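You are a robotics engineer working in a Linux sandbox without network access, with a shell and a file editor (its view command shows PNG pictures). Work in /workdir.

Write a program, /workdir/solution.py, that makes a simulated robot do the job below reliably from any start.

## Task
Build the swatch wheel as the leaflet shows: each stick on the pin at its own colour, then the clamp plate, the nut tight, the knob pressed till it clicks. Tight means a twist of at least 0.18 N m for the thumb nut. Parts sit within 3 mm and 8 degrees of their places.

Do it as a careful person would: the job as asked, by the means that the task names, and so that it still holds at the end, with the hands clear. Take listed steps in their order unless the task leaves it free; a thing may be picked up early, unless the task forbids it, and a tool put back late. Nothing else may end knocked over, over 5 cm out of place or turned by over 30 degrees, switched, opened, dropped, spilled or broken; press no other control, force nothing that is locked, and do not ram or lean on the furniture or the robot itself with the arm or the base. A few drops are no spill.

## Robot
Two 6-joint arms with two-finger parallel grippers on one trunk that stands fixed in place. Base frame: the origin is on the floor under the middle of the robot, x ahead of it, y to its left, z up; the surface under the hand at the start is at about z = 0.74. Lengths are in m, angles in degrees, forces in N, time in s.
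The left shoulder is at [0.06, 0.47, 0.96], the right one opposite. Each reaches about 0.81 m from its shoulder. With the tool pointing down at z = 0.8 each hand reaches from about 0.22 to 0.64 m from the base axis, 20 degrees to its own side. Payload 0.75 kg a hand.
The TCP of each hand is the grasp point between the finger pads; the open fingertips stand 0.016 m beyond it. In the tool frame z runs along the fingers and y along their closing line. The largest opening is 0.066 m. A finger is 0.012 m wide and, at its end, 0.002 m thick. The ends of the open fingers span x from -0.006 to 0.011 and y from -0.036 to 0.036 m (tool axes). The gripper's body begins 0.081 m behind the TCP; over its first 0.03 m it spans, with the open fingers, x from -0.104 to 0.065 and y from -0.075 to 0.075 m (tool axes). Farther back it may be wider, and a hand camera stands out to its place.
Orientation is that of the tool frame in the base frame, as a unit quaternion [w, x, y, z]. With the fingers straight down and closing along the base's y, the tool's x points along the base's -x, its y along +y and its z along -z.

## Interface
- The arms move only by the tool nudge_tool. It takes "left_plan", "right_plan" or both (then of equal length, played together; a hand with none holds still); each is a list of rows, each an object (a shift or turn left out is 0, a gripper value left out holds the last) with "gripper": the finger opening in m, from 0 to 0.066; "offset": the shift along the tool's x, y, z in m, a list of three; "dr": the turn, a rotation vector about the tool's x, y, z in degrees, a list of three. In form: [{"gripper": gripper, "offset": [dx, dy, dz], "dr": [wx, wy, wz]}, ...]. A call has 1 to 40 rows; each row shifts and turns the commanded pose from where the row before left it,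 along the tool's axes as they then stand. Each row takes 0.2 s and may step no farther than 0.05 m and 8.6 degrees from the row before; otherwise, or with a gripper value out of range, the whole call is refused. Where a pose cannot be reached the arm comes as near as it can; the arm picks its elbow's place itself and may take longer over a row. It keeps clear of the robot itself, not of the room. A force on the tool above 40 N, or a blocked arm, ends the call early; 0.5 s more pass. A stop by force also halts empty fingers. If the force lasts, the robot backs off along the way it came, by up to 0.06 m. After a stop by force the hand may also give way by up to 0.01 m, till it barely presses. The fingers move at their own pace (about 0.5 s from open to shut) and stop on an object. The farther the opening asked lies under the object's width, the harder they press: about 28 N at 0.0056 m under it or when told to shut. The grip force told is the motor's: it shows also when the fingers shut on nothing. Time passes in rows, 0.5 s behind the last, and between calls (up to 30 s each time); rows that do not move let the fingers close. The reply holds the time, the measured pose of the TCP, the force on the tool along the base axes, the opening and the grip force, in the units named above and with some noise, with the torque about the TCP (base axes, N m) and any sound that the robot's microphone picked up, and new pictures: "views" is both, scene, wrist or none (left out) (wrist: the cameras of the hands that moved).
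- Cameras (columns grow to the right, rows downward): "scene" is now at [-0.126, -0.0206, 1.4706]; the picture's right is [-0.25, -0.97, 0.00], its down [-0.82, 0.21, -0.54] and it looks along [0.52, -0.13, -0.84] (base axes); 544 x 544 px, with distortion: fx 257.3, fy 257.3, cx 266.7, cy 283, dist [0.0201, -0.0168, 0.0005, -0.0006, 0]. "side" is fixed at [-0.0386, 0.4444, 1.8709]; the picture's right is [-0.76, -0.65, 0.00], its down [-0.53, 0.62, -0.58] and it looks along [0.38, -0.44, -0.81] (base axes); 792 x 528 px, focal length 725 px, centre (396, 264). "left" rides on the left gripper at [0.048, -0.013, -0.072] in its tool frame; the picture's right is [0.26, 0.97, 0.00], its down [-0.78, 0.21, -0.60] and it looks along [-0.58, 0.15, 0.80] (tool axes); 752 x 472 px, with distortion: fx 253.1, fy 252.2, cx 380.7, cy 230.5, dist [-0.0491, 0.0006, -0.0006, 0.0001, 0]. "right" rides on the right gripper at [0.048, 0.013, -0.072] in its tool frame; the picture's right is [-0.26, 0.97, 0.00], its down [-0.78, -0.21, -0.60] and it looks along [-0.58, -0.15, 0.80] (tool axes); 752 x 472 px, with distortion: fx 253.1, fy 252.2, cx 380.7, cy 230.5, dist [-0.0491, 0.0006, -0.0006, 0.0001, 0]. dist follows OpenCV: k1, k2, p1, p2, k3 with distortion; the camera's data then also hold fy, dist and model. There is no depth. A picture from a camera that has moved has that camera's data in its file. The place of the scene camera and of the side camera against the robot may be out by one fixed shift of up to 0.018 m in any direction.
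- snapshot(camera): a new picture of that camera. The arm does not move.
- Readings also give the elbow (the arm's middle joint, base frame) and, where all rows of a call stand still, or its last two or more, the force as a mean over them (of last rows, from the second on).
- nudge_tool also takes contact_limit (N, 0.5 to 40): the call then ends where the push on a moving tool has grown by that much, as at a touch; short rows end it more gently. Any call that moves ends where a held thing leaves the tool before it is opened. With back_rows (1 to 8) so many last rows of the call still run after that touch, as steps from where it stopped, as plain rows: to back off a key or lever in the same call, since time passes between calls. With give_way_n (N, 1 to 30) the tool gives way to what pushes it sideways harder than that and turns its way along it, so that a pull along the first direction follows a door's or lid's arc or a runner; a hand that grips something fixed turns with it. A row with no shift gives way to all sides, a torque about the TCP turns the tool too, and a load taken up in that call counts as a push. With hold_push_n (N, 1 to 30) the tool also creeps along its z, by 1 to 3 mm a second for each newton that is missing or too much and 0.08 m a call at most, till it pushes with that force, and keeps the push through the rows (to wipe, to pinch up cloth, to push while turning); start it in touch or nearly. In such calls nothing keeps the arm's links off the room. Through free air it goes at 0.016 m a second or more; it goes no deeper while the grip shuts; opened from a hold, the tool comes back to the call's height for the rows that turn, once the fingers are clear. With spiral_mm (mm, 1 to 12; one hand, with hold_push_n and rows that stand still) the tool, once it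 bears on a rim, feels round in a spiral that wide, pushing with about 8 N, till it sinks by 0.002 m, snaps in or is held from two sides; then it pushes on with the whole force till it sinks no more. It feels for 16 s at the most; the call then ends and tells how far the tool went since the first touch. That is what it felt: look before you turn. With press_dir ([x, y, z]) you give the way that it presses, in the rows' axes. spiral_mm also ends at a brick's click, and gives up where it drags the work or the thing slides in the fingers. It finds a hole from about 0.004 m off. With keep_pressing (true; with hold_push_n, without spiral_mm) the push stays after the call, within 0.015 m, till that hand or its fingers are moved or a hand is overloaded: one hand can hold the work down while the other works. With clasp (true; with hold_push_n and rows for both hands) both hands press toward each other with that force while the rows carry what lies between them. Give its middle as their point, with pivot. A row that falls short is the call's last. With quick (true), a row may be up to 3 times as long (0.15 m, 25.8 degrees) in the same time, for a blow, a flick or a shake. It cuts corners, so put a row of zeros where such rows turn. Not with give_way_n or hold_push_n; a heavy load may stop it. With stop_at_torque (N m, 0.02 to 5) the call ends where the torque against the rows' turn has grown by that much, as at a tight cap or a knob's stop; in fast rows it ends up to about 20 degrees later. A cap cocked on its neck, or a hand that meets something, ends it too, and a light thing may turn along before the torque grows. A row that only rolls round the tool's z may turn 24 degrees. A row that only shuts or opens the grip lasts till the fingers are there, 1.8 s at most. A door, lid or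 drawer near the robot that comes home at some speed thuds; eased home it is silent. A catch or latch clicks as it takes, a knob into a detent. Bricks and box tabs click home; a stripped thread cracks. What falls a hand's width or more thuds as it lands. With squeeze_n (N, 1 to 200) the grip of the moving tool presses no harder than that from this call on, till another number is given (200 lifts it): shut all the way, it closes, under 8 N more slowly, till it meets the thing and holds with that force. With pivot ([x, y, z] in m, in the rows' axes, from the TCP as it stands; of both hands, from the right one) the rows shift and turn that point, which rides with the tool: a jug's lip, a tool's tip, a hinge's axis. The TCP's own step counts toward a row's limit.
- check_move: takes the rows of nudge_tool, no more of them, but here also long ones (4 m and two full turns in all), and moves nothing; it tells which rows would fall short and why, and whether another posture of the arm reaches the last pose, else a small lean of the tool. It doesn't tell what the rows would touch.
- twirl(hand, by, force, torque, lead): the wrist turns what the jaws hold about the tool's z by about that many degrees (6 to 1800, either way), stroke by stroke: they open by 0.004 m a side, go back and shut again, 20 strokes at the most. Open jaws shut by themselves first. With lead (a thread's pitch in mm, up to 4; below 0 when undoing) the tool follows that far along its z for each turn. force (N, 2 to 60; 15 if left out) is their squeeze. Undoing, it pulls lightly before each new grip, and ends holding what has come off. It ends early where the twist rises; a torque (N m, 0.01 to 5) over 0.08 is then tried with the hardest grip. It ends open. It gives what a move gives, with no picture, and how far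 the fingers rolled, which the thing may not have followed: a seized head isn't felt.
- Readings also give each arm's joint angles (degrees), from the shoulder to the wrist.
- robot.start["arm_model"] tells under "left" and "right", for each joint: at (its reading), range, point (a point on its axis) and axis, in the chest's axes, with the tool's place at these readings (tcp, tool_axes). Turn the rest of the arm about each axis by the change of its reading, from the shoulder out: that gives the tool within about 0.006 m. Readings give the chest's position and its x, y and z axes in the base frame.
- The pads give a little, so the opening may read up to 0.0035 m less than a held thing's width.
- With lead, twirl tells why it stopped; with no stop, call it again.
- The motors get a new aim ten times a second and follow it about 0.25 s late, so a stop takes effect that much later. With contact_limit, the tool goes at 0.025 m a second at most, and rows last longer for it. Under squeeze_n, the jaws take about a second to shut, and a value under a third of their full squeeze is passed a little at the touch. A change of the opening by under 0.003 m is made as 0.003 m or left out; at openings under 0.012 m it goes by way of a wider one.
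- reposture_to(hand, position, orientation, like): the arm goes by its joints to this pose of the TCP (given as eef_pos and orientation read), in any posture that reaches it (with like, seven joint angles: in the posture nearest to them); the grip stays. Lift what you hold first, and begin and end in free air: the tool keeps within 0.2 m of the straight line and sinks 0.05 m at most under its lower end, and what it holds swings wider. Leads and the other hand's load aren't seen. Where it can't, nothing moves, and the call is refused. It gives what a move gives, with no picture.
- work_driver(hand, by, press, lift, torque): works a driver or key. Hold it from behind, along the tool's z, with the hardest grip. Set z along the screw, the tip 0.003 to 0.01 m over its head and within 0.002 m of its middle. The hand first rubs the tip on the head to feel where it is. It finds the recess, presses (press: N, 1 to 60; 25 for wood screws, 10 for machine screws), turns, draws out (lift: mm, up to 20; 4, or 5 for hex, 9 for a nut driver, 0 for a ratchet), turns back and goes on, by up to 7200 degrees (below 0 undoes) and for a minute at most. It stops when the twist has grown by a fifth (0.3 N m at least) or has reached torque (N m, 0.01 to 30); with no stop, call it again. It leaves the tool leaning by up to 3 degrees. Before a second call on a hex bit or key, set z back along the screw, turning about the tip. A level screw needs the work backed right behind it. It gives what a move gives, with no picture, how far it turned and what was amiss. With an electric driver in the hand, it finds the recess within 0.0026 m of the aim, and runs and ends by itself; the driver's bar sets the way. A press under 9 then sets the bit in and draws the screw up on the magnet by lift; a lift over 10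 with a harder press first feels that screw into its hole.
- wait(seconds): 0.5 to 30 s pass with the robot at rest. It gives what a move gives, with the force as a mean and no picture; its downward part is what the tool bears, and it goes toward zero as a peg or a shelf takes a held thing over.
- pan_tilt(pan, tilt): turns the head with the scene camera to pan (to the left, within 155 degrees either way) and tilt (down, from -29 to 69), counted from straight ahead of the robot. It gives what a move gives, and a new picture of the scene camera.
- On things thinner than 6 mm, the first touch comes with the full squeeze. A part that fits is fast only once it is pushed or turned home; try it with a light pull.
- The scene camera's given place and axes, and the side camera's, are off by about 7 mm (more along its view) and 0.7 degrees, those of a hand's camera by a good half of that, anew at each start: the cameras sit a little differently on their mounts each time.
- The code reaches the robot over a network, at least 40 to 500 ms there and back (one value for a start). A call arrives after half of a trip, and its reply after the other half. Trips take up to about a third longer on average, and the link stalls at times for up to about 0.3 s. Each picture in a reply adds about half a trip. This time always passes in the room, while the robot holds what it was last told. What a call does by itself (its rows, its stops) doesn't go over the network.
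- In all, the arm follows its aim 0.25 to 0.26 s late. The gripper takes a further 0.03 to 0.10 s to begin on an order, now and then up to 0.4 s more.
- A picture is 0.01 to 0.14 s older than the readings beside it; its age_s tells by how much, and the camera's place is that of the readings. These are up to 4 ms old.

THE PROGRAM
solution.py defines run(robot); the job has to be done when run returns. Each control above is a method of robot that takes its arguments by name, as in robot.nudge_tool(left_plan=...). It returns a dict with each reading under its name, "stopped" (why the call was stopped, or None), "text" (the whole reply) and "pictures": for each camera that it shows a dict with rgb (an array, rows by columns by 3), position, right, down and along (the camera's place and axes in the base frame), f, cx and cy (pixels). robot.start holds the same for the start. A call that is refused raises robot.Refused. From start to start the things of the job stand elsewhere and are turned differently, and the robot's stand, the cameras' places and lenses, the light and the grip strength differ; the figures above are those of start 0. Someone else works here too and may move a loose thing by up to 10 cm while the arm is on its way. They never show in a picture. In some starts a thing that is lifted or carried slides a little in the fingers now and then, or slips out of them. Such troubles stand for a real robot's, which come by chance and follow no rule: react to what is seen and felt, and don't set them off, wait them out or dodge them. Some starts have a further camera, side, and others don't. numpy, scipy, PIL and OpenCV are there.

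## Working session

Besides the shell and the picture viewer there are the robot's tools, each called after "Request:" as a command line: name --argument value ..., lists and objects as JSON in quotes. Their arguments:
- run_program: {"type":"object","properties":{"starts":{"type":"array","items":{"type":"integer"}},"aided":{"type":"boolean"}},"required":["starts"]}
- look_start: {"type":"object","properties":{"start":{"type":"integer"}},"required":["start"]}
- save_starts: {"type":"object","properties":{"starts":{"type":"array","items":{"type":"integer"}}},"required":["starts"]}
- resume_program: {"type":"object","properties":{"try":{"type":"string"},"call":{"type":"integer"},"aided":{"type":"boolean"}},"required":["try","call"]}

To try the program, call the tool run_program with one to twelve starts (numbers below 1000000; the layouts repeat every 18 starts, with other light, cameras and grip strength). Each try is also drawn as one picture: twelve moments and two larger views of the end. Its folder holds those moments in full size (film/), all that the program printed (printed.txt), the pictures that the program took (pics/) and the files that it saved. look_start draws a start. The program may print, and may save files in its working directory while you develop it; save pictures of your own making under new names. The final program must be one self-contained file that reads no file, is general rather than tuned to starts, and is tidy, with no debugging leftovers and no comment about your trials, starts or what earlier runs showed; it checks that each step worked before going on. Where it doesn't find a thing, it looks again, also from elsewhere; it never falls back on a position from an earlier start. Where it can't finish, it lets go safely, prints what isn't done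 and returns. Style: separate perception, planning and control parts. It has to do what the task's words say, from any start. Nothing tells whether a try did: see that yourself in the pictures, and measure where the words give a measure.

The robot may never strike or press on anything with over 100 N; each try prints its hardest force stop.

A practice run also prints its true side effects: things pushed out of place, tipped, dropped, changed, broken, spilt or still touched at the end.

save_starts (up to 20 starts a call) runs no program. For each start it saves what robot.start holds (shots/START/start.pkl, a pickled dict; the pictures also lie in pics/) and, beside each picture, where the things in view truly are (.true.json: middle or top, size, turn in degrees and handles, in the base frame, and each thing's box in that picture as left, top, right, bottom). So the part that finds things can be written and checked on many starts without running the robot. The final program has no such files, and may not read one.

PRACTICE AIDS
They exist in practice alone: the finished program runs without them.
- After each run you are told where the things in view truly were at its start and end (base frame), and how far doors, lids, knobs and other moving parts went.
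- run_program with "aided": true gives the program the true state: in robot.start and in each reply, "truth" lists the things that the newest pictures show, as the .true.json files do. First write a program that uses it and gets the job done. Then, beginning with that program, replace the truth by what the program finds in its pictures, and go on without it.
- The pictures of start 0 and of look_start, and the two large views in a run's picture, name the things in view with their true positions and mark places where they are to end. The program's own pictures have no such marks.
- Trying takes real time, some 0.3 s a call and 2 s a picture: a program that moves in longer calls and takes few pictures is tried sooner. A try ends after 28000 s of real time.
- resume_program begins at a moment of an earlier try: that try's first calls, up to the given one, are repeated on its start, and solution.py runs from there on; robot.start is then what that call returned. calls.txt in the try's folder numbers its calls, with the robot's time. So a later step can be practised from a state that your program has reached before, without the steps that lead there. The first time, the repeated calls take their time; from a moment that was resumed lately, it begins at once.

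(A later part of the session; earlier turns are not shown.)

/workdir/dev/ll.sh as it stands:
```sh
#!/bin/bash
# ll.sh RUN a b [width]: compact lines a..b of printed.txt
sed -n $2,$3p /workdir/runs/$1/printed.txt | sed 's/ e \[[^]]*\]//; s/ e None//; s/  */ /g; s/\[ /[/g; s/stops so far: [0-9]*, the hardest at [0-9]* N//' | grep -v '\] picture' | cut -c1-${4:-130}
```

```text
truly, at the end (base frame, m): swatch wheel base middle [0.31, -0.01, 0.784], turned -176.0 degrees; swatch stick middle [0.315, -0.078, 0.786], turned -87.0 degrees; swatch stick middle [0.273, -0.069, 0.786], turned -122.0 degrees; swatch stick middle [0.246, -0.036, 0.786], turned -158.0 degrees; swatch stick middle [0.404, 0.244, 0.743], turned -46.0 degrees; swatch stick middle [0.495, -0.43, 0.759], turned -180.0 degrees; swatch stick middle [0.508, 0.225, 0.759], turned -180.0 degrees; swatch stick middle [0.495, -0.325, 0.759], turned -180.0 degrees; swatch stick middle [0.509, 0.085, 0.759], turned -180.0 degrees; swatch stick middle [0.495, -0.395, 0.759], turned -180.0 degrees; swatch stick middle [0.509, 0.155, 0.759], turned -180.0 degrees; clamp plate middle [0.628, 0.13, 0.756], turned -112.0 degrees; thumb nut middle [0.62, -0.334, 0.752], turned 38.0 degrees; gem knob middle [0.616, -0.514, 0.752], turned -162.0 degrees; right swatch board middle [0.545, -0.36, 0.748], turned -90.0 degrees; left swatch board middle [0.558, 0.155, 0.748], turned -90.0 degrees
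 q [ 34  34 104  -3  47   4] F [-4.7, 5.1, 16.8] g 7.0 32 tw -0.03
  [684 1166] l 2 [394.8 251.6 757.9] e [ 0.2  0.7 -0.1 -0.2 -1.   0.4] q [ 34  34 104  -3  47   4] F [-6.9, 6.2, 18.1] g 7.0 32 tw -0.06
  [685 1167] l 1 [399.2 256.5 758.4] e [ 0.8  0.7  0.1  0.5 -1.1  0.5] q [ 33  34 104  -3  47   4] F [-3.5, 9.0, 18.6] g 25.4 0 tw -0.05
  [686 1169] l 5 [397.2 252.1 799.7] e [ 0.1 -2.4 -0.8  0.1  0.3  0. ] q [ 34  28 104  -3  52   3] F [-0.5, 0.2, -5.8] g 26.1 0 tw -0.02
  [687 1171] l 4 [397.5 252.9 875.3] e [ 0.1 -2.4 -1.   0.2  0.5 -0. ] q [ 34  20 100  -3  64   2] F [-0.4, -0.6, -6.3] g 26.1 0 tw -0.02
  [688 1172] l repost [352.4 458.7 900.9] e None q [  2  -2 125   0  59   3] F [9.5, -0.8, -0.7] g 26.1 0 tw -0.07
Not done: the green stick is not fitted; the teal stick is not fitted; the blue stick is not fitted; the purple stick is not fitted; the pink stick is not fitted; the brown stick is not fitted; the black stick is not fitted; the clamp plate is not fitted; the thumb nut is not fitted; the gem knob is not fitted; the nut is not tight; the knob has not clicked
cpu 123

start 91: the program ran to its end; ended at 825 s after 552 calls; force stops 0; side effects: none; picture: runs/029_start91/film.png
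truly, at the start (base frame, m): swatch wheel base middle [0.586, 0.042, 0.784], turned 93.0 degrees; swatch stick middle [0.501, -0.264, 0.759], turned -176.0 degrees; swatch stick middle [0.497, 0.298, 0.759], turned -176.0 degrees; swatch stick middle [0.497, -0.194, 0.759], turned -176.0 degrees; swatch stick middle [0.502, 0.228, 0.759], turned -176.0 degrees; swatch stick middle [0.505, -0.333, 0.759], turned -176.0 degrees; swatch stick middle [0.495, 0.333, 0.759], turned -176.0 degrees; swatch stick middle [0.499, -0.229, 0.759], turned -176.0 degrees; swatch stick middle [0.505, 0.194, 0.759], turned -176.0 degrees; swatch stick middle [0.503, -0.298, 0.759], turned -176.0 degrees; swatch stick middle [0.5, 0.263, 0.759], turned -176.0 degrees; clamp plate middle [0.627, 0.237, 0.756], turned -85.0 degrees; thumb nut middle [0.623, -0.181, 0.752], turned 0.0 degrees; gem knob middle [0.59, -0.322, 0.758], turned 81.0 degrees; left swatch board middle [0.549, 0.267, 0.748], turned -86.0 degrees; right swatch board middle [0.55, -0.26, 0.748], turned -86.0 degrees
truly, at the end (base frame, m): swatch wheel base middle [0.306, -0.003, 0.784], turned 79.0 degrees; swatch stick middle [0.238, 0.011, 0.786], turned 169.0 degrees; swatch stick middle [0.259, 0.047, 0.786], turned 133.0 degrees; swatch stick middle [0.297, 0.065, 0.786], turned 98.0 degrees; swatch stick middle [0.34, 0.057, 0.786], turned 61.0 degrees; swatch stick middle [0.368, 0.027, 0.786], turned 25.0 degrees; swatch stick middle [0.374, -0.016, 0.786], turned -11.0 degrees; swatch stick middle [0.354, -0.053, 0.786], turned -47.0 degrees; swatch stick middle [0.315, -0.072, 0.786], turned -83.0 degrees; swatch stick middle [0.273, -0.063, 0.786], turned -119.0 degrees; swatch stick middle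 [0.244, -0.033, 0.786], turned -155.0 degrees; clamp plate middle [0.306, -0.003, 0.797], turned -131.0 degrees; thumb nut middle [0.306, -0.003, 0.812], turned 4.0 degrees; gem knob middle [0.306, -0.003, 0.833], turned 129.0 degrees; left swatch board middle [0.549, 0.267, 0.748], turned -86.0 degrees; right swatch board middle [0.55, -0.26, 0.748], turned -86.0 degrees
7, 2.9, 5.4] g 0.0 23 tw 0.04
  [545 816] r 2 [305.5   0.2 864. ] e [ 0.2 -0.2  0.5  0.  -0.7  0.3] q [61 40 66  4 72 -3] F [3.5, 4.6, 12.6] g 0.0 23 tw 0.03
  [546 817] r 2 [305.5   0.4 863.7] e [ 0.2  0.3  0.4  0.1 -0.7  0.1] q [61 40 67  4 71 -3] F [3.3, 5.6, 17.1] g 0.0 23 tw 0.01
  [547 818] r 2 [305.4   0.3 863.1] e [ 0.2  0.6  0.6  0.  -1.   0.1] q [61 40 67  4 71 -3] F [3.2, 3.6, 19.7] g 0.0 24 tw 0.02 heard: snap
  [548 819] r 2 [305.4   0.3 863.3] e [ 0.  -1.4 -0.5 -0.1  0.2  0. ] q [61 40 67  4 71 -3] F [1.6, 4.0, 0.8] g 0.0 24 tw -0.01
  [549 820] r 4 [305.9   1.4 888.2] e [ 0.  -3.  -0.1 -0.3 -0.2  0.1] q [61 39 65  4 75 -2] F [4.4, 7.5, -3.0] g 0.0 23 tw -0.01
  [550 822] r 1 [306.8   1.1 888.5] e [-0.  -2.9 -0.   0.2 -0.2 -0.1] q [61 39 65  4 75 -2] F [2.6, 4.1, -3.6] g 66.0 0 tw -0.00
# recover
  [551 822] r 1 [306.8   1.1 888.5] e [-0.  -2.9 -0.   0.2 -0.2 -0.1] q [61 39 65  4 75 -2] F [3.2, 3.4, -3.7] g 66.0 0 tw 0.03
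  [552 825] r repost [ 352.4 -459.1  900.8] e None q [  0  -5 128   4  55  -3] F [9.9, 0.6, -0.2] g 66.0 0 tw 0.05
The swatch wheel is built.
cpu 87

start 92: the program ran to its end; ended at 1056 s after 546 calls; force stops 0; side effects: none; picture: runs/029_start92/film.png
truly, at the start (base frame, m): swatch wheel base middle [0.567, 0.048, 0.784], turned -90.0 degrees; swatch stick middle [0.521, -0.208, 0.759], turned 176.0 degrees; swatch stick middle [0.513, 0.371, 0.759], turned -168.0 degrees; swatch stick middle [0.526, -0.138, 0.759], turned 176.0 degrees; swatch stick middle [0.528, 0.303, 0.759], turned -168.0 degrees; swatch stick middle [0.517, -0.278, 0.759], turned 176.0 degrees; swatch stick middle [0.506, 0.405, 0.759], turned -168.0 degrees; swatch stick middle [0.523, -0.173, 0.759], turned 176.0 degrees; swatch stick middle [0.535, 0.268, 0.759], turned -168.0 degrees; swatch stick middle [0.519, -0.243, 0.759], turned 176.0 degrees; swatch stick middle [0.52, 0.337, 0.759], turned -168.0 degrees; clamp plate middle [0.619, 0.384, 0.756], turned 109.0 degrees; thumb nut middle [0.622, -0.131, 0.752], turned -138.0 degrees; gem knob middle [0.598, -0.282, 0.758], turned -59.0 degrees; left swatch board middle [0.569, 0.347, 0.748], turned -78.0 degrees
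truly, at the end (base frame, m): swatch wheel base middle [0.3, 0.0, 0.784], turned -97.0 degrees; swatch stick middle [0.37, -0.008, 0.786], turned -7.0 degrees; swatch stick middle [0.352, -0.047, 0.786], turned -42.0 degrees; swatch stick middle [0.314, -0.068, 0.786], turned -80.0 degrees; swatch stick middle [0.271, -0.063, 0.786], turned -115.0 degrees; swatch stick middle [0.24, -0.034, 0.786], turned -151.0 degrees; swatch stick middle [0.231, 0.008, 0.786], turned 173.0 degrees; swatch stick middle [0.25, 0.047, 0.786], turned 137.0 degrees; swatch stick middle [0.287, 0.068, 0.786], turned 102.0 degrees; swatch stick middle [0.33, 0.062, 0.786], turned 64.0 degrees; swatch stick middle [0.361, 0.033, 0.786], turned 29.0 degrees; clamp plate middle [0.301, -0.001, 0.797], turned 47.0 degrees; thumb nut middle [0.3, 0.0, 0.812], turned -146.0 degrees; gem knob middle [0.3, 0.0, 0.833], turned -16.0 degrees; left swatch board middle [0.569, 0.347, 0.748], turned -78.0 degrees; right swatch board middle [0.571, -0.211, 0.748], turned -94.0 degrees
 [539 1045] r 2 [298.5   1.3 844.3] e [ 0.2 -0.1  0.8  0.2 -1.   0.1] q [64 40 72 -2 65  0] F [2.9, 2.4, 13.6] g 22.5 33 tw 0.03 heard: snap
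  [540 1046] r 2 [298.5   1.4 844.3] e [-0.1 -1.5 -0.2  0.2 -0.  -0.2] q [64 40 72 -2 65  0] F [1.4, 3.9, 2.6] g 22.5 33 tw 0.02
  [541 1048] r 1 [298.5   1.4 844.3] e [-0.  -1.5 -0.3  0.1  0.1 -0.1] q [64 40 72 -2 65  0] F [2.4, 4.1, -0.9] g 32.5 0 tw -0.03
  [542 1050] r 5 [297.6   0.9 875.7] e [-0.1 -3.  -0.6  0.1 -0.  -0.4] q [64 38 69 -2 70  0] F [-0.4, -0.8, -6.2] g 32.5 0 tw -0.00
  [543 1051] r 1 [297.9   1.  876.8] e [-0.1 -2.9 -0.6  0.1 -0.  -0.1] q [64 38 69 -2 70  0] F [0.9, 1.5, -5.5] g 65.5 0 tw -0.00
  [544] picture
    find_wheel True -> [299.8   2.7 783.9] tilt(0.0 0.2) yaw -7.7 s0.92 n184
    height_on_post gem knob -> 0.038712377067432135
# recover
  [545 1053] r 1 [297.9   1.  876.9] e [-0.1 -2.9 -0.6  0.1 -0.1 -0.1] q [64 38 69 -2 70  0] F [1.0, 1.9, -5.1] g 65.5 0 tw 0.04
  [546 1056] r repost [ 351.  -459.7  899.1] e None q [  4  -4 128  -3  54   4] F [10.4, 0.7, -0.4] g 65.5 0 tw -0.04
The swatch wheel is built.
cpu 103

start 93: the program ran to its end; ended at 832 s after 561 calls; force stops 0; side effects: none; picture: runs/029_start93/film.png
truly, at the start (base frame, m): swatch wheel base middle [0.575, -0.034, 0.784], turned -161.0 degrees; swatch stick middle [0.495, -0.26, 0.759], turned 180.0 degrees; swatch stick middle [0.496, 0.295, 0.759], turned 180.0 degrees; swatch stick middle [0.495, -0.19, 0.759], turned 180.0 degrees; swatch stick middle [0.496, 0.225, 0.759], turned 180.0 degrees; swatch stick middle [0.495, -0.33, 0.759], turned 180.0 degrees; swatch stick middle [0.496, 0.33, 0.759], turned 180.0 degrees; swatch stick middle [0.495, -0.225, 0.759], turned 180.0 degrees; swatch stick middle [0.496, 0.19, 0.759], turned 180.0 degrees; swatch stick middle [0.495, -0.295, 0.759], turned 180.0 degrees; swatch stick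 middle [0.496, 0.26, 0.759], turned 180.0 degrees; clamp plate middle [0.627, 0.213, 0.756], turned 150.0 degrees; thumb nut middle [0.625, -0.202, 0.752], turned 57.0 degrees; gem knob middle [0.534, -0.435, 0.752], turned -95.0 degrees; left swatch board middle [0.545, 0.26, 0.748], turned -90.0 degrees; right swatch board middle [0.545, -0.26, 0.748], turned -90.0 degrees
truly, at the end (base frame, m): swatch wheel base middle [0.309, -0.007, 0.784], turned -132.0 degrees; swatch stick middle [0.361, -0.052, 0.786], turned -42.0 degrees; swatch stick middle [0.324, -0.074, 0.786], turned -77.0 degrees; swatch stick middle [0.282, -0.07, 0.786], turned -114.0 degrees; swatch stick middle [0.249, -0.043, 0.786], turned -149.0 degrees; swatch stick middle [0.24, 0.0, 0.786], turned 175.0 degrees; swatch stick middle [0.257, 0.038, 0.786], turned 139.0 degrees; swatch stick middle [0.294, 0.06, 0.786], turned 102.0 degrees; swatch stick middle [0.337, 0.056, 0.786], turned 67.0 degrees; swatch stick middle [0.369, 0.028, 0.786], turned 31.0 degrees; swatch stick middle [0.378, -0.014, 0.786], turned -5.0 degrees; clamp plate middle [0.309, -0.007, 0.797], turned 105.0 degrees; thumb nut middle [0.309, -0.007, 0.812], turned 60.0 degrees; gem knob middle [0.309, -0.007, 0.833], turned -41.0 degrees; left swatch board middle [0.545, 0.26, 0.748], turned -90.0 degrees; right swatch board middle [0.545, -0.26, 0.748], turned -90.0 degrees
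14.4] g 0.0 25 tw 0.02
  [554 823] r 2 [314.   -2.3 863.4] e [ 0.1  0.4  0.2  0.3 -0.4 -0.1] q [59 40 67  7 74 -3] F [3.4, 4.0, 17.3] g 0.0 26 tw -0.02
  [555 824] r 2 [314.3  -1.5 863.4] e [ 0.1  0.8  0.3  0.2 -0.4 -0.1] q [59 40 67  7 73 -3] F [-1.2, -3.7, 16.1] g 0.0 26 tw 0.03
  [556 825] r 2 [313.6  -1.7 862.4] e [ 0.1  0.9  0.6  0.2 -0.9 -0.2] q [59 40 67  7 73 -3] F [1.7, 1.0, 22.5] g 0.0 26 tw 0.01 heard: snap
  [557 826] r 2 [313.7  -2.1 862.5] e [ 0.1 -1.5 -0.4 -0.1 -0.1 -0.1] q [59 40 67  7 73 -3] F [0.1, -0.2, 0.5] g 0.0 26 tw 0.00
  [558 828] r 4 [313.6  -3.4 884.9] e [ 0.1 -2.8 -0.8 -0.2  0.1  0.5] q [59 38 65  7 77 -3] F [0.1, -0.1, -6.1] g 0.0 26 tw 0.00
  [559 829] r 1 [314.2  -3.  886.1] e [ 0.1 -2.7 -0.8 -0.   0.1  0. ] q [59 38 65  6 77 -2] F [-0.2, -0.2, -3.8] g 65.9 0 tw -0.01
# recover
  [560 830] r 1 [314.2  -3.  886.1] e [ 0.1 -2.7 -0.8 -0.   0.1  0. ] q [59 38 65  6 77 -2] F [-0.4, 1.1, -5.2] g 65.9 0 tw -0.01
  [561 832] r repost [ 352.3 -459.2  901.2] e None q [ -3  -4 126   7  58  -6] F [8.0, 0.2, -0.7] g 65.9 0 tw 0.01
The swatch wheel is built.
cpu 94

start 94: the program ran to its end; ended at 818 s after 571 calls; force stops 0; side effects: none; picture: runs/029_start94/film.png
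truly, at the start (base frame, m): swatch wheel base middle [0.57, -0.015, 0.784], turned -88.0 degrees; swatch stick middle [0.508, -0.256, 0.759], turned -179.0 degrees; swatch stick middle [0.496, 0.295, 0.759], turned 180.0 degrees; swatch stick middle [0.507, -0.186, 0.759], turned -179.0 degrees; swatch stick middle [0.496, 0.225, 0.759], turned 180.0 degrees; swatch stick middle [0.509, -0.326, 0.759], turned -179.0 degrees; swatch stick middle [0.496, 0.33, 0.759], turned 180.0 degrees; swatch stick middle [0.507, -0.221, 0.759], turned -179.0 degrees; swatch stick middle [0.496, 0.19, 0.759], turned 180.0 degrees; swatch stick middle [0.508, -0.291, 0.759], turned -179.0 degrees; swatch stick middle [0.496, 0.26, 0.759], turned 180.0 degrees; clamp plate middle [0.627, 0.232, 0.756], turned 88.0 degrees; thumb nut middle [0.62, -0.188, 0.752], turned -152.0 degrees; gem knob middle [0.576, -0.41, 0.752], turned -26.0 degrees; right swatch board middle [0.557, -0.256, 0.748], turned -89.0 degrees; left swatch board middle [0.545, 0.26, 0.748], turned -90.0 degrees
truly, at the end (base frame, m): swatch wheel base middle [0.312, -0.004, 0.784], turned -97.0 degrees; swatch stick middle [0.38, -0.012, 0.786], turned -7.0 degrees; swatch stick middle [0.363, -0.051, 0.786], turned -42.0 degrees; swatch stick middle [0.325, -0.072, 0.786], turned -79.0 degrees; swatch stick middle [0.283, -0.067, 0.786], turned -114.0 degrees; swatch stick middle [0.251, -0.038, 0.786], turned -151.0 degrees; swatch stick middle [0.242, 0.004, 0.786], turned 174.0 degrees; swatch stick middle [0.261, 0.042, 0.786], turned 137.0 degrees; swatch stick middle [0.298, 0.063, 0.786], turned 102.0 degrees; swatch stick middle [0.34, 0.059, 0.786], turned 65.0 degrees; swatch stick middle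 [0.372, 0.03, 0.786], turned 30.0 degrees; clamp plate middle [0.311, -0.005, 0.797], turned 47.0 degrees; thumb nut middle [0.312, -0.004, 0.812], turned -165.0 degrees; gem knob middle [0.312, -0.004, 0.833], turned 29.0 degrees; left swatch board middle [0.545, 0.26, 0.748], turned -90.0 degrees; right swatch board middle [0.558, -0.258, 0.748], turned -90.0 degrees
, 3.8] g 0.0 26 tw -0.01
  [564 810] r 2 [312.2  -2.8 863.1] e [ 0.1  0.   0.2  0.3 -0.3  0.1] q [62 42 64  0 74  0] F [2.6, 3.7, 10.9] g 0.0 26 tw 0.04
  [565 811] r 2 [312.4  -2.5 863. ] e [ 0.   0.4  0.2  0.4 -0.3 -0. ] q [62 42 65  0 73  0] F [4.0, 6.1, 16.7] g 0.0 26 tw 0.07
  [566 812] r 2 [312.5  -2.7 861.9] e [ 0.1  0.7  0.2  0.3 -0.3  0.2] q [62 41 65  0 72  0] F [1.7, 1.7, 18.9] g 0.0 26 tw 0.02 heard: snap
  [567 813] r 2 [312.1  -3.4 862.2] e [ 0.  -1.4 -0.4 -0.1 -0.2 -0.1] q [62 41 65  0 73  0] F [-2.1, -5.7, -2.1] g 0.0 26 tw 0.00
  [568 814] r 4 [312.   -3.4 886.2] e [-0.  -2.6 -0.9  0.1  0.4 -0.2] q [62 40 63  0 76  0] F [0.3, -1.0, -5.0] g 0.0 26 tw 0.02
  [569 816] r 1 [311.5  -3.4 886.7] e [-0.1 -2.6 -0.8 -0.   0.2 -0.2] q [62 40 63  0 76  0] F [-1.2, -0.1, -5.5] g 65.7 0 tw 0.00
# recover
  [570 816] r 1 [311.5  -3.4 886.7] e [-0.1 -2.6 -0.8 -0.   0.2 -0.2] q [62 40 63  0 76  0] F [-1.3, -1.4, -4.8] g 65.7 0 tw 0.04
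  [571 818] r repost [ 351.5 -459.3  900.3] e None q [  2  -4 127   0  56   3] F [8.9, 0.4, -0.7] g 65.7 0 tw 0.06
The swatch wheel is built.
cpu 94

start 95: the program ran to its end; ended at 1087 s after 598 calls; force stops 0; side effects: none; picture: runs/029_start95/film.png
truly, at the start (base frame, m): swatch wheel base middle [0.574, 0.028, 0.784], turned 126.0 degrees; swatch stick middle [0.495, -0.26, 0.759], turned 180.0 degrees; swatch stick middle [0.499, 0.297, 0.759], turned -177.0 degrees; swatch stick middle [0.495, -0.19, 0.759], turned 180.0 degrees; swatch stick middle [0.503, 0.227, 0.759], turned -177.0 degrees; swatch stick middle [0.495, -0.33, 0.759], turned 180.0 degrees; swatch stick middle [0.497, 0.332, 0.759], turned -177.0 degrees; swatch stick middle [0.495, -0.225, 0.759], turned 180.0 degrees; swatch stick middle [0.505, 0.192, 0.759], turned -177.0 degrees; swatch stick middle [0.495, -0.295, 0.759], turned 180.0 degrees; swatch stick middle [0.501, 0.262, 0.759], turned -177.0 degrees; clamp plate middle [0.605, 0.268, 0.756], turned -87.0 degrees; thumb nut middle [0.6, -0.22, 0.752], turned -90.0 degrees; gem knob middle [0.553, -0.406, 0.752], turned 64.0 degrees; left swatch board middle [0.55, 0.265, 0.748], turned -87.0 degrees; right swatch board middle [0.545, -0.26, 0.748], turned -90.0 degrees
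truly, at the end (base frame, m): swatch wheel base middle [0.31, 0.015, 0.784], turned 103.0 degrees; swatch stick middle [0.243, 0.0, 0.786], turned -168.0 degrees; swatch stick middle [0.246, 0.043, 0.786], turned 156.0 degrees; swatch stick middle [0.275, 0.075, 0.786], turned 120.0 degrees; swatch stick middle [0.316, 0.084, 0.786], turned 85.0 degrees; swatch stick middle [0.356, 0.067, 0.786], turned 49.0 degrees; swatch stick middle [0.378, 0.03, 0.786], turned 13.0 degrees; swatch stick middle [0.374, -0.013, 0.786], turned -24.0 degrees; swatch stick middle [0.345, -0.045, 0.786], turned -59.0 degrees; swatch stick middle [0.303, -0.054, 0.786], turned -95.0 degrees; swatch stick middle [0.264, -0.037, 0.786], turned -132.0 degrees; clamp plate middle [0.31, 0.015, 0.797], turned -172.0 degrees; thumb nut middle [0.31, 0.015, 0.812], turned -128.0 degrees; gem knob middle [0.31, 0.015, 0.833], turned 121.0 degrees; right swatch board middle [0.545, -0.26, 0.748], turned -90.0 degrees; left swatch board middle [0.55, 0.265, 0.748], turned -87.0 degrees
0] g 0.0 26 tw 0.03
  [591 1075] r 2 [313.8  11.1 865.1] e [ 0.2 -0.4  0.1  0.  -0.3  0.5] q [64 48 53 -5 81  0] F [0.2, 2.9, 3.6] g 0.0 26 tw 0.07
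  [592 1077] r 2 [313.5  11.5 864.2] e [ 0.1 -0.   0.   0.1 -0.3  0.3] q [64 48 54 -5 80  0] F [5.5, 8.0, 13.9] g 0.0 26 tw 0.03
  [593 1078] r 2 [313.8  11.4 863.3] e [ 0.1  0.2  0.2  0.1 -0.6  0.3] q [64 48 54 -5 80  0] F [4.6, 6.7, 15.3] g 0.0 26 tw -0.01 heard: snap
  [594 1079] r 2 [313.8  11.1 863.2] e [ 0.  -1.4 -0.6 -0.   0.1  0. ] q [64 48 54 -5 80  0] F [-2.9, -5.1, -0.9] g 0.0 26 tw 0.04
  [595 1081] r 4 [313.4  10.6 885.5] e [-0.  -2.8 -0.8  0.1  0.2 -0.2] q [64 47 51 -5 83  0] F [-1.1, -1.2, -4.5] g 0.0 26 tw -0.03
  [596 1083] r 1 [314.   11.1 888.9] e [ 0.  -2.8 -0.1 -0.  -0.4 -0. ] q [64 47 51 -5 84  0] F [1.3, 3.3, -4.2] g 65.8 0 tw 0.03
# recover
  [597 1084] r 1 [314.   11.1 888.9] e [ 0.  -2.8 -0.1 -0.  -0.4 -0. ] q [64 47 51 -5 84  0] F [2.4, 4.2, -3.8] g 65.8 0 tw 0.03
  [598 1086] r repost [ 353.3 -459.3  902. ] e None q [  7  -2 126  -6  57   8] F [7.9, 1.1, 0.3] g 65.8 0 tw 0.02
The swatch wheel is built.
cpu 98

start 96: the program ran to its end; ended at 539 s after 312 calls; force stops 0; side effects: none; picture: runs/029_start96/film.png
truly, at the start (base frame, m): swatch wheel base middle [0.572, -0.036, 0.784], turned 63.0 degrees; swatch stick middle [0.495, -0.31, 0.759], turned 180.0 degrees; swatch stick middle [0.49, 0.24, 0.759], turned -160.0 degrees; swatch stick middle [0.495, -0.24, 0.759], turned 180.0 degrees; swatch stick middle [0.514, 0.174, 0.759], turned -160.0 degrees; swatch stick middle [0.495, -0.38, 0.759], turned 180.0 degrees; swatch stick middle [0.478, 0.273, 0.759], turned -160.0 degrees; swatch stick middle [0.495, -0.275, 0.759], turned 180.0 degrees; swatch stick middle [0.526, 0.142, 0.759], turned -160.0 degrees; swatch stick middle [0.495, -0.345, 0.759], turned 180.0 degrees; swatch stick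 middle [0.502, 0.207, 0.759], turned -160.0 degrees; clamp plate middle [0.6, 0.243, 0.756], turned -70.0 degrees; thumb nut middle [0.6, -0.27, 0.752], turned -90.0 degrees; gem knob middle [0.525, -0.449, 0.752], turned -110.0 degrees; right swatch board middle [0.545, -0.31, 0.748], turned -90.0 degrees; left swatch board middle [0.548, 0.224, 0.748], turned -70.0 degrees
truly, at the end (base frame, m): swatch wheel base middle [0.297, 0.0, 0.784], turned 48.0 degrees; swatch stick middle [0.246, 0.048, 0.786], turned 138.0 degrees; swatch stick middle [0.283, 0.068, 0.786], turned 102.0 degrees; swatch stick middle [0.326, 0.064, 0.786], turned 65.0 degrees; swatch stick middle [0.401, 0.286, 0.743], turned 23.0 degrees; swatch stick middle [0.496, -0.38, 0.759], turned 180.0 degrees; swatch stick middle [0.478, 0.273, 0.759], turned -160.0 degrees; swatch stick middle [0.496, -0.275, 0.759], turned 180.0 degrees; swatch stick middle [0.526, 0.142, 0.759], turned -160.0 degrees; swatch stick middle [0.496, -0.345, 0.759], turned 180.0 degrees; swatch stick middle [0.502, 0.207, 0.759], turned -160.0 degrees; clamp plate middle [0.6, 0.243, 0.756], turned -70.0 degrees; thumb nut middle [0.6, -0.27, 0.752], turned -90.0 degrees; gem knob middle [0.525, -0.449, 0.752], turned -110.0 degrees; right swatch board middle [0.545, -0.31, 0.748], turned -90.0 degrees; left swatch board middle [0.548, 0.224, 0.748], turned -70.0 degrees
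2  0.6] q [ 37  26 121 -33  27  79] F [-7.8, 2.1, 20.8] g 8.8 33 tw 0.00
  [308 533] l 3 [393.5 274.6 764.5] e [-0.2  1.6 -0.  -0.8 -1.6  0.9] q [ 37  26 121 -34  27  80] F [-14.8, 6.0, 30.9] g 8.8 33 tw -0.07
  [309 534] l 1 [395.4 268.2 765.2] e [-0.5  1.6  0.2 -0.8 -0.5  0.7] q [ 38  26 121 -34  26  80] F [-8.4, 1.9, 22.1] g 25.5 0 tw -0.02
  [310 536] l 5 [398.  267.3 809.6] e [ 0.1 -2.1 -0.4 -0.4 -0.   0.5] q [ 37  20 120 -27  32  72] F [0.8, -1.0, -6.0] g 25.5 0 tw -0.01
  [311 537] l 4 [398.4 265.  879.5] e [-0.1 -2.  -0.5 -0.  -0.  -0. ] q [ 38  10 117 -20  43  64] F [1.9, -1.6, -5.4] g 25.5 0 tw -0.02
  [312 539] l repost [352.  459.1 900. ] e None q [  4  -3 127  -5  57   4] F [8.6, -0.5, -2.9] g 25.5 0 tw -0.00
Not done: the green stick is not fitted; the teal stick is not fitted; the blue stick is not fitted; the purple stick is not fitted; the pink stick is not fitted; the brown stick is not fitted; the black stick is not fitted; the clamp plate is not fitted; the thumb nut is not fitted; the gem knob is not fitted; the nut is not tight; the knob has not clicked
cpu 63

start 97: the program ran to its end; ended at 1413 s after 891 calls; force stops 0; side effects: none; picture: runs/029_start97/film.png
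truly, at the start (base frame, m): swatch wheel base middle [0.57, -0.005, 0.784], turned 98.0 degrees; swatch stick middle [0.492, -0.319, 0.759], turned 179.0 degrees; swatch stick middle [0.508, 0.241, 0.759], turned -176.0 degrees; swatch stick middle [0.493, -0.249, 0.759], turned 179.0 degrees; swatch stick middle [0.513, 0.172, 0.759], turned -176.0 degrees; swatch stick middle [0.491, -0.389, 0.759], turned 179.0 degrees; swatch stick middle [0.505, 0.276, 0.759], turned -176.0 degrees; swatch stick middle [0.493, -0.284, 0.759], turned 179.0 degrees; swatch stick middle [0.516, 0.137, 0.759], turned -176.0 degrees; swatch stick middle [0.492, -0.354, 0.759], turned 179.0 degrees; swatch stick middle [0.51, 0.206, 0.759], turned -176.0 degrees; clamp plate middle [0.614, 0.214, 0.756], turned -86.0 degrees; thumb nut middle [0.621, -0.268, 0.752], turned 138.0 degrees; gem knob middle [0.587, -0.477, 0.752], turned 93.0 degrees; right swatch board middle [0.542, -0.32, 0.748], turned -91.0 degrees; left swatch board middle [0.56, 0.21, 0.748], turned -86.0 degrees
truly, at the end (base frame, m): swatch wheel base middle [0.313, 0.001, 0.784], turned 103.0 degrees; swatch stick middle [0.245, -0.014, 0.786], turned -167.0 degrees; swatch stick middle [0.248, 0.029, 0.786], turned 157.0 degrees; swatch stick middle [0.277, 0.06, 0.786], turned 121.0 degrees; swatch stick middle [0.513, 0.172, 0.759], turned -176.0 degrees; swatch stick middle [0.491, -0.389, 0.759], turned 179.0 degrees; swatch stick middle [0.505, 0.276, 0.759], turned -176.0 degrees; swatch stick middle [0.493, -0.284, 0.759], turned 179.0 degrees; swatch stick middle [0.516, 0.137, 0.759], turned -176.0 degrees; swatch stick middle [0.492, -0.354, 0.759], turned 179.0 degrees; swatch stick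 middle [0.51, 0.206, 0.759], turned -176.0 degrees; clamp plate middle [0.614, 0.214, 0.756], turned -86.0 degrees; thumb nut middle [0.621, -0.268, 0.752], turned 138.0 degrees; gem knob middle [0.587, -0.477, 0.752], turned 93.0 degrees; right swatch board middle [0.542, -0.32, 0.748], turned -91.0 degrees; left swatch board middle [0.56, 0.21, 0.748], turned -86.0 degrees
.7] g 66.0 0 tw 0.05
  [885 1404] r repost [ 608.6 -503.9  895.4] e None q [-3 47 49 -1 86 69] F [-20.7, 1.8, -2.5] g 66.0 0 tw 0.02
  [886] picture
  [887 1407] r repost [ 351.2 -460.3  899.1] e None q [  3  -3 126  -1  57   3] F [9.9, -0.3, 0.2] g 66.0 0 tw -0.02
  [888 1409] l repost [610.8 506.4 885.2] e None q [-5 43 58  2 78 68] F [-14.6, -2.0, -1.3] g 66.0 0 tw -0.03
  [889] picture
Stopping: the yellow stick is nowhere to be seen
# recover
  [890 1411] l 1 [611.1 506.5 885.2] e [-0.1 -0.4 -0.7 -0.2  0.4  0.4] q [-5 43 57  2 78 68] F [-15.9, -2.3, -0.8] g 66.0 0 tw -0.04
  [891 1413] l repost [351.9 459.7 900.6] e None q [  0  -6 129   3  54  -2] F [8.0, 0.8, -0.7] g 66.0 0 tw -0.02
Not done: the yellow stick is not fitted; the green stick is not fitted; the teal stick is not fitted; the blue stick is not fitted; the purple stick is not fitted; the pink stick is not fitted; the brown stick is not fitted; the black stick is not fitted; the clamp plate is not fitted; the thumb nut is not fitted; the gem knob is not fitted; the nut is not tight; the knob has not clicked
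cpu 191

start 98: the program ran to its end; ended at 988 s after 593 calls; force stops 0; side effects: none; picture: runs/029_start98/film.png
truly, at the start (base frame, m): swatch wheel base middle [0.572, -0.006, 0.784], turned -98.0 degrees; swatch stick middle [0.517, -0.258, 0.759], turned -175.0 degrees; swatch stick middle [0.496, 0.295, 0.759], turned 180.0 degrees; swatch stick middle [0.51, -0.188, 0.759], turned -175.0 degrees; swatch stick middle [0.496, 0.225, 0.759], turned 180.0 degrees; swatch stick middle [0.523, -0.327, 0.759], turned -175.0 degrees; swatch stick middle [0.496, 0.33, 0.759], turned 180.0 degrees; swatch stick middle [0.514, -0.223, 0.759], turned -175.0 degrees; swatch stick middle [0.496, 0.19, 0.759], turned 180.0 degrees; swatch stick middle [0.52, -0.292, 0.759], turned -175.0 degrees; swatch stick middle [0.496, 0.26, 0.759], turned 180.0 degrees; clamp plate middle [0.61, 0.219, 0.756], turned -176.0 degrees; thumb nut middle [0.589, -0.19, 0.752], turned -163.0 degrees; gem knob middle [0.6, -0.323, 0.758], turned -94.0 degrees; right swatch board middle [0.566, -0.253, 0.748], turned -85.0 degrees; left swatch board middle [0.545, 0.26, 0.748], turned -90.0 degrees
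truly, at the end (base frame, m): swatch wheel base middle [0.301, -0.008, 0.784], turned -114.0 degrees; swatch stick middle [0.364, -0.035, 0.786], turned -24.0 degrees; swatch stick middle [0.336, -0.067, 0.786], turned -59.0 degrees; swatch stick middle [0.294, -0.077, 0.786], turned -96.0 degrees; swatch stick middle [0.255, -0.059, 0.786], turned -132.0 degrees; swatch stick middle [0.233, -0.022, 0.786], turned -168.0 degrees; swatch stick middle [0.237, 0.02, 0.786], turned 157.0 degrees; swatch stick middle [0.265, 0.052, 0.786], turned 120.0 degrees; swatch stick middle [0.307, 0.062, 0.786], turned 85.0 degrees; swatch stick middle [0.347, 0.044, 0.786], turned 48.0 degrees; swatch stick middle [0.368, 0.007, 0.786], turned 12.0 degrees; clamp plate middle [0.301, -0.007, 0.797], turned 134.0 degrees; thumb nut middle [0.301, -0.008, 0.812], turned -178.0 degrees; gem knob middle [0.301, -0.008, 0.833], turned -51.0 degrees; left swatch board middle [0.545, 0.26, 0.748], turned -90.0 degrees; right swatch board middle [0.566, -0.253, 0.748], turned -85.0 degrees
3.0, 4.7] g 0.0 24 tw 0.02
  [586 978] r 2 [306.5  -4.6 862.8] e [ 0.2 -0.3  0.2  0.2  0.   0.4] q [61 41 66  1 76 -2] F [2.3, 3.1, 4.5] g 0.0 24 tw 0.00
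  [587 979] r 2 [306.9  -3.8 862.4] e [ 0.2 -0.1  0.5  0.2 -0.3  0.3] q [61 41 66  1 75 -2] F [5.3, 8.3, 13.4] g 0.0 24 tw 0.04
  [588 980] r 2 [306.4  -4.5 861.5] e [ 0.2  0.3  0.3  0.2 -0.4  0.3] q [61 41 66  1 75 -2] F [6.6, 8.3, 17.3] g 0.0 24 tw 0.03 heard: snap
  [589 982] r 2 [306.4  -4.6 861.4] e [ 0.  -1.5 -0.3 -0.   0.  -0. ] q [61 41 66  1 75 -2] F [0.8, 1.0, 2.0] g 0.0 24 tw 0.01
  [590 983] r 4 [305.7  -5.5 883. ] e [-0.  -3.  -0.7  0.1 -0.   0. ] q [61 39 64  1 79 -1] F [0.1, -2.0, -6.2] g 0.0 25 tw 0.03
  [591 985] r 1 [305.4  -4.9 885.6] e [-0.  -2.7 -0.7 -0.  -0.   0. ] q [62 39 64  1 79 -1] F [-1.3, -1.7, -5.6] g 66.0 0 tw -0.01
# recover
  [592 986] r 1 [305.4  -4.9 885.6] e [-0.  -2.7 -0.7 -0.  -0.   0. ] q [62 39 64  1 79 -1] F [-1.3, -0.5, -4.9] g 66.0 0 tw -0.01
  [593 988] r repost [ 351.4 -459.5  900.2] e None q [  0  -3 126   1  59  -1] F [9.8, 1.4, -0.2] g 66.0 0 tw 0.01
The swatch wheel is built.
cpu 91
```

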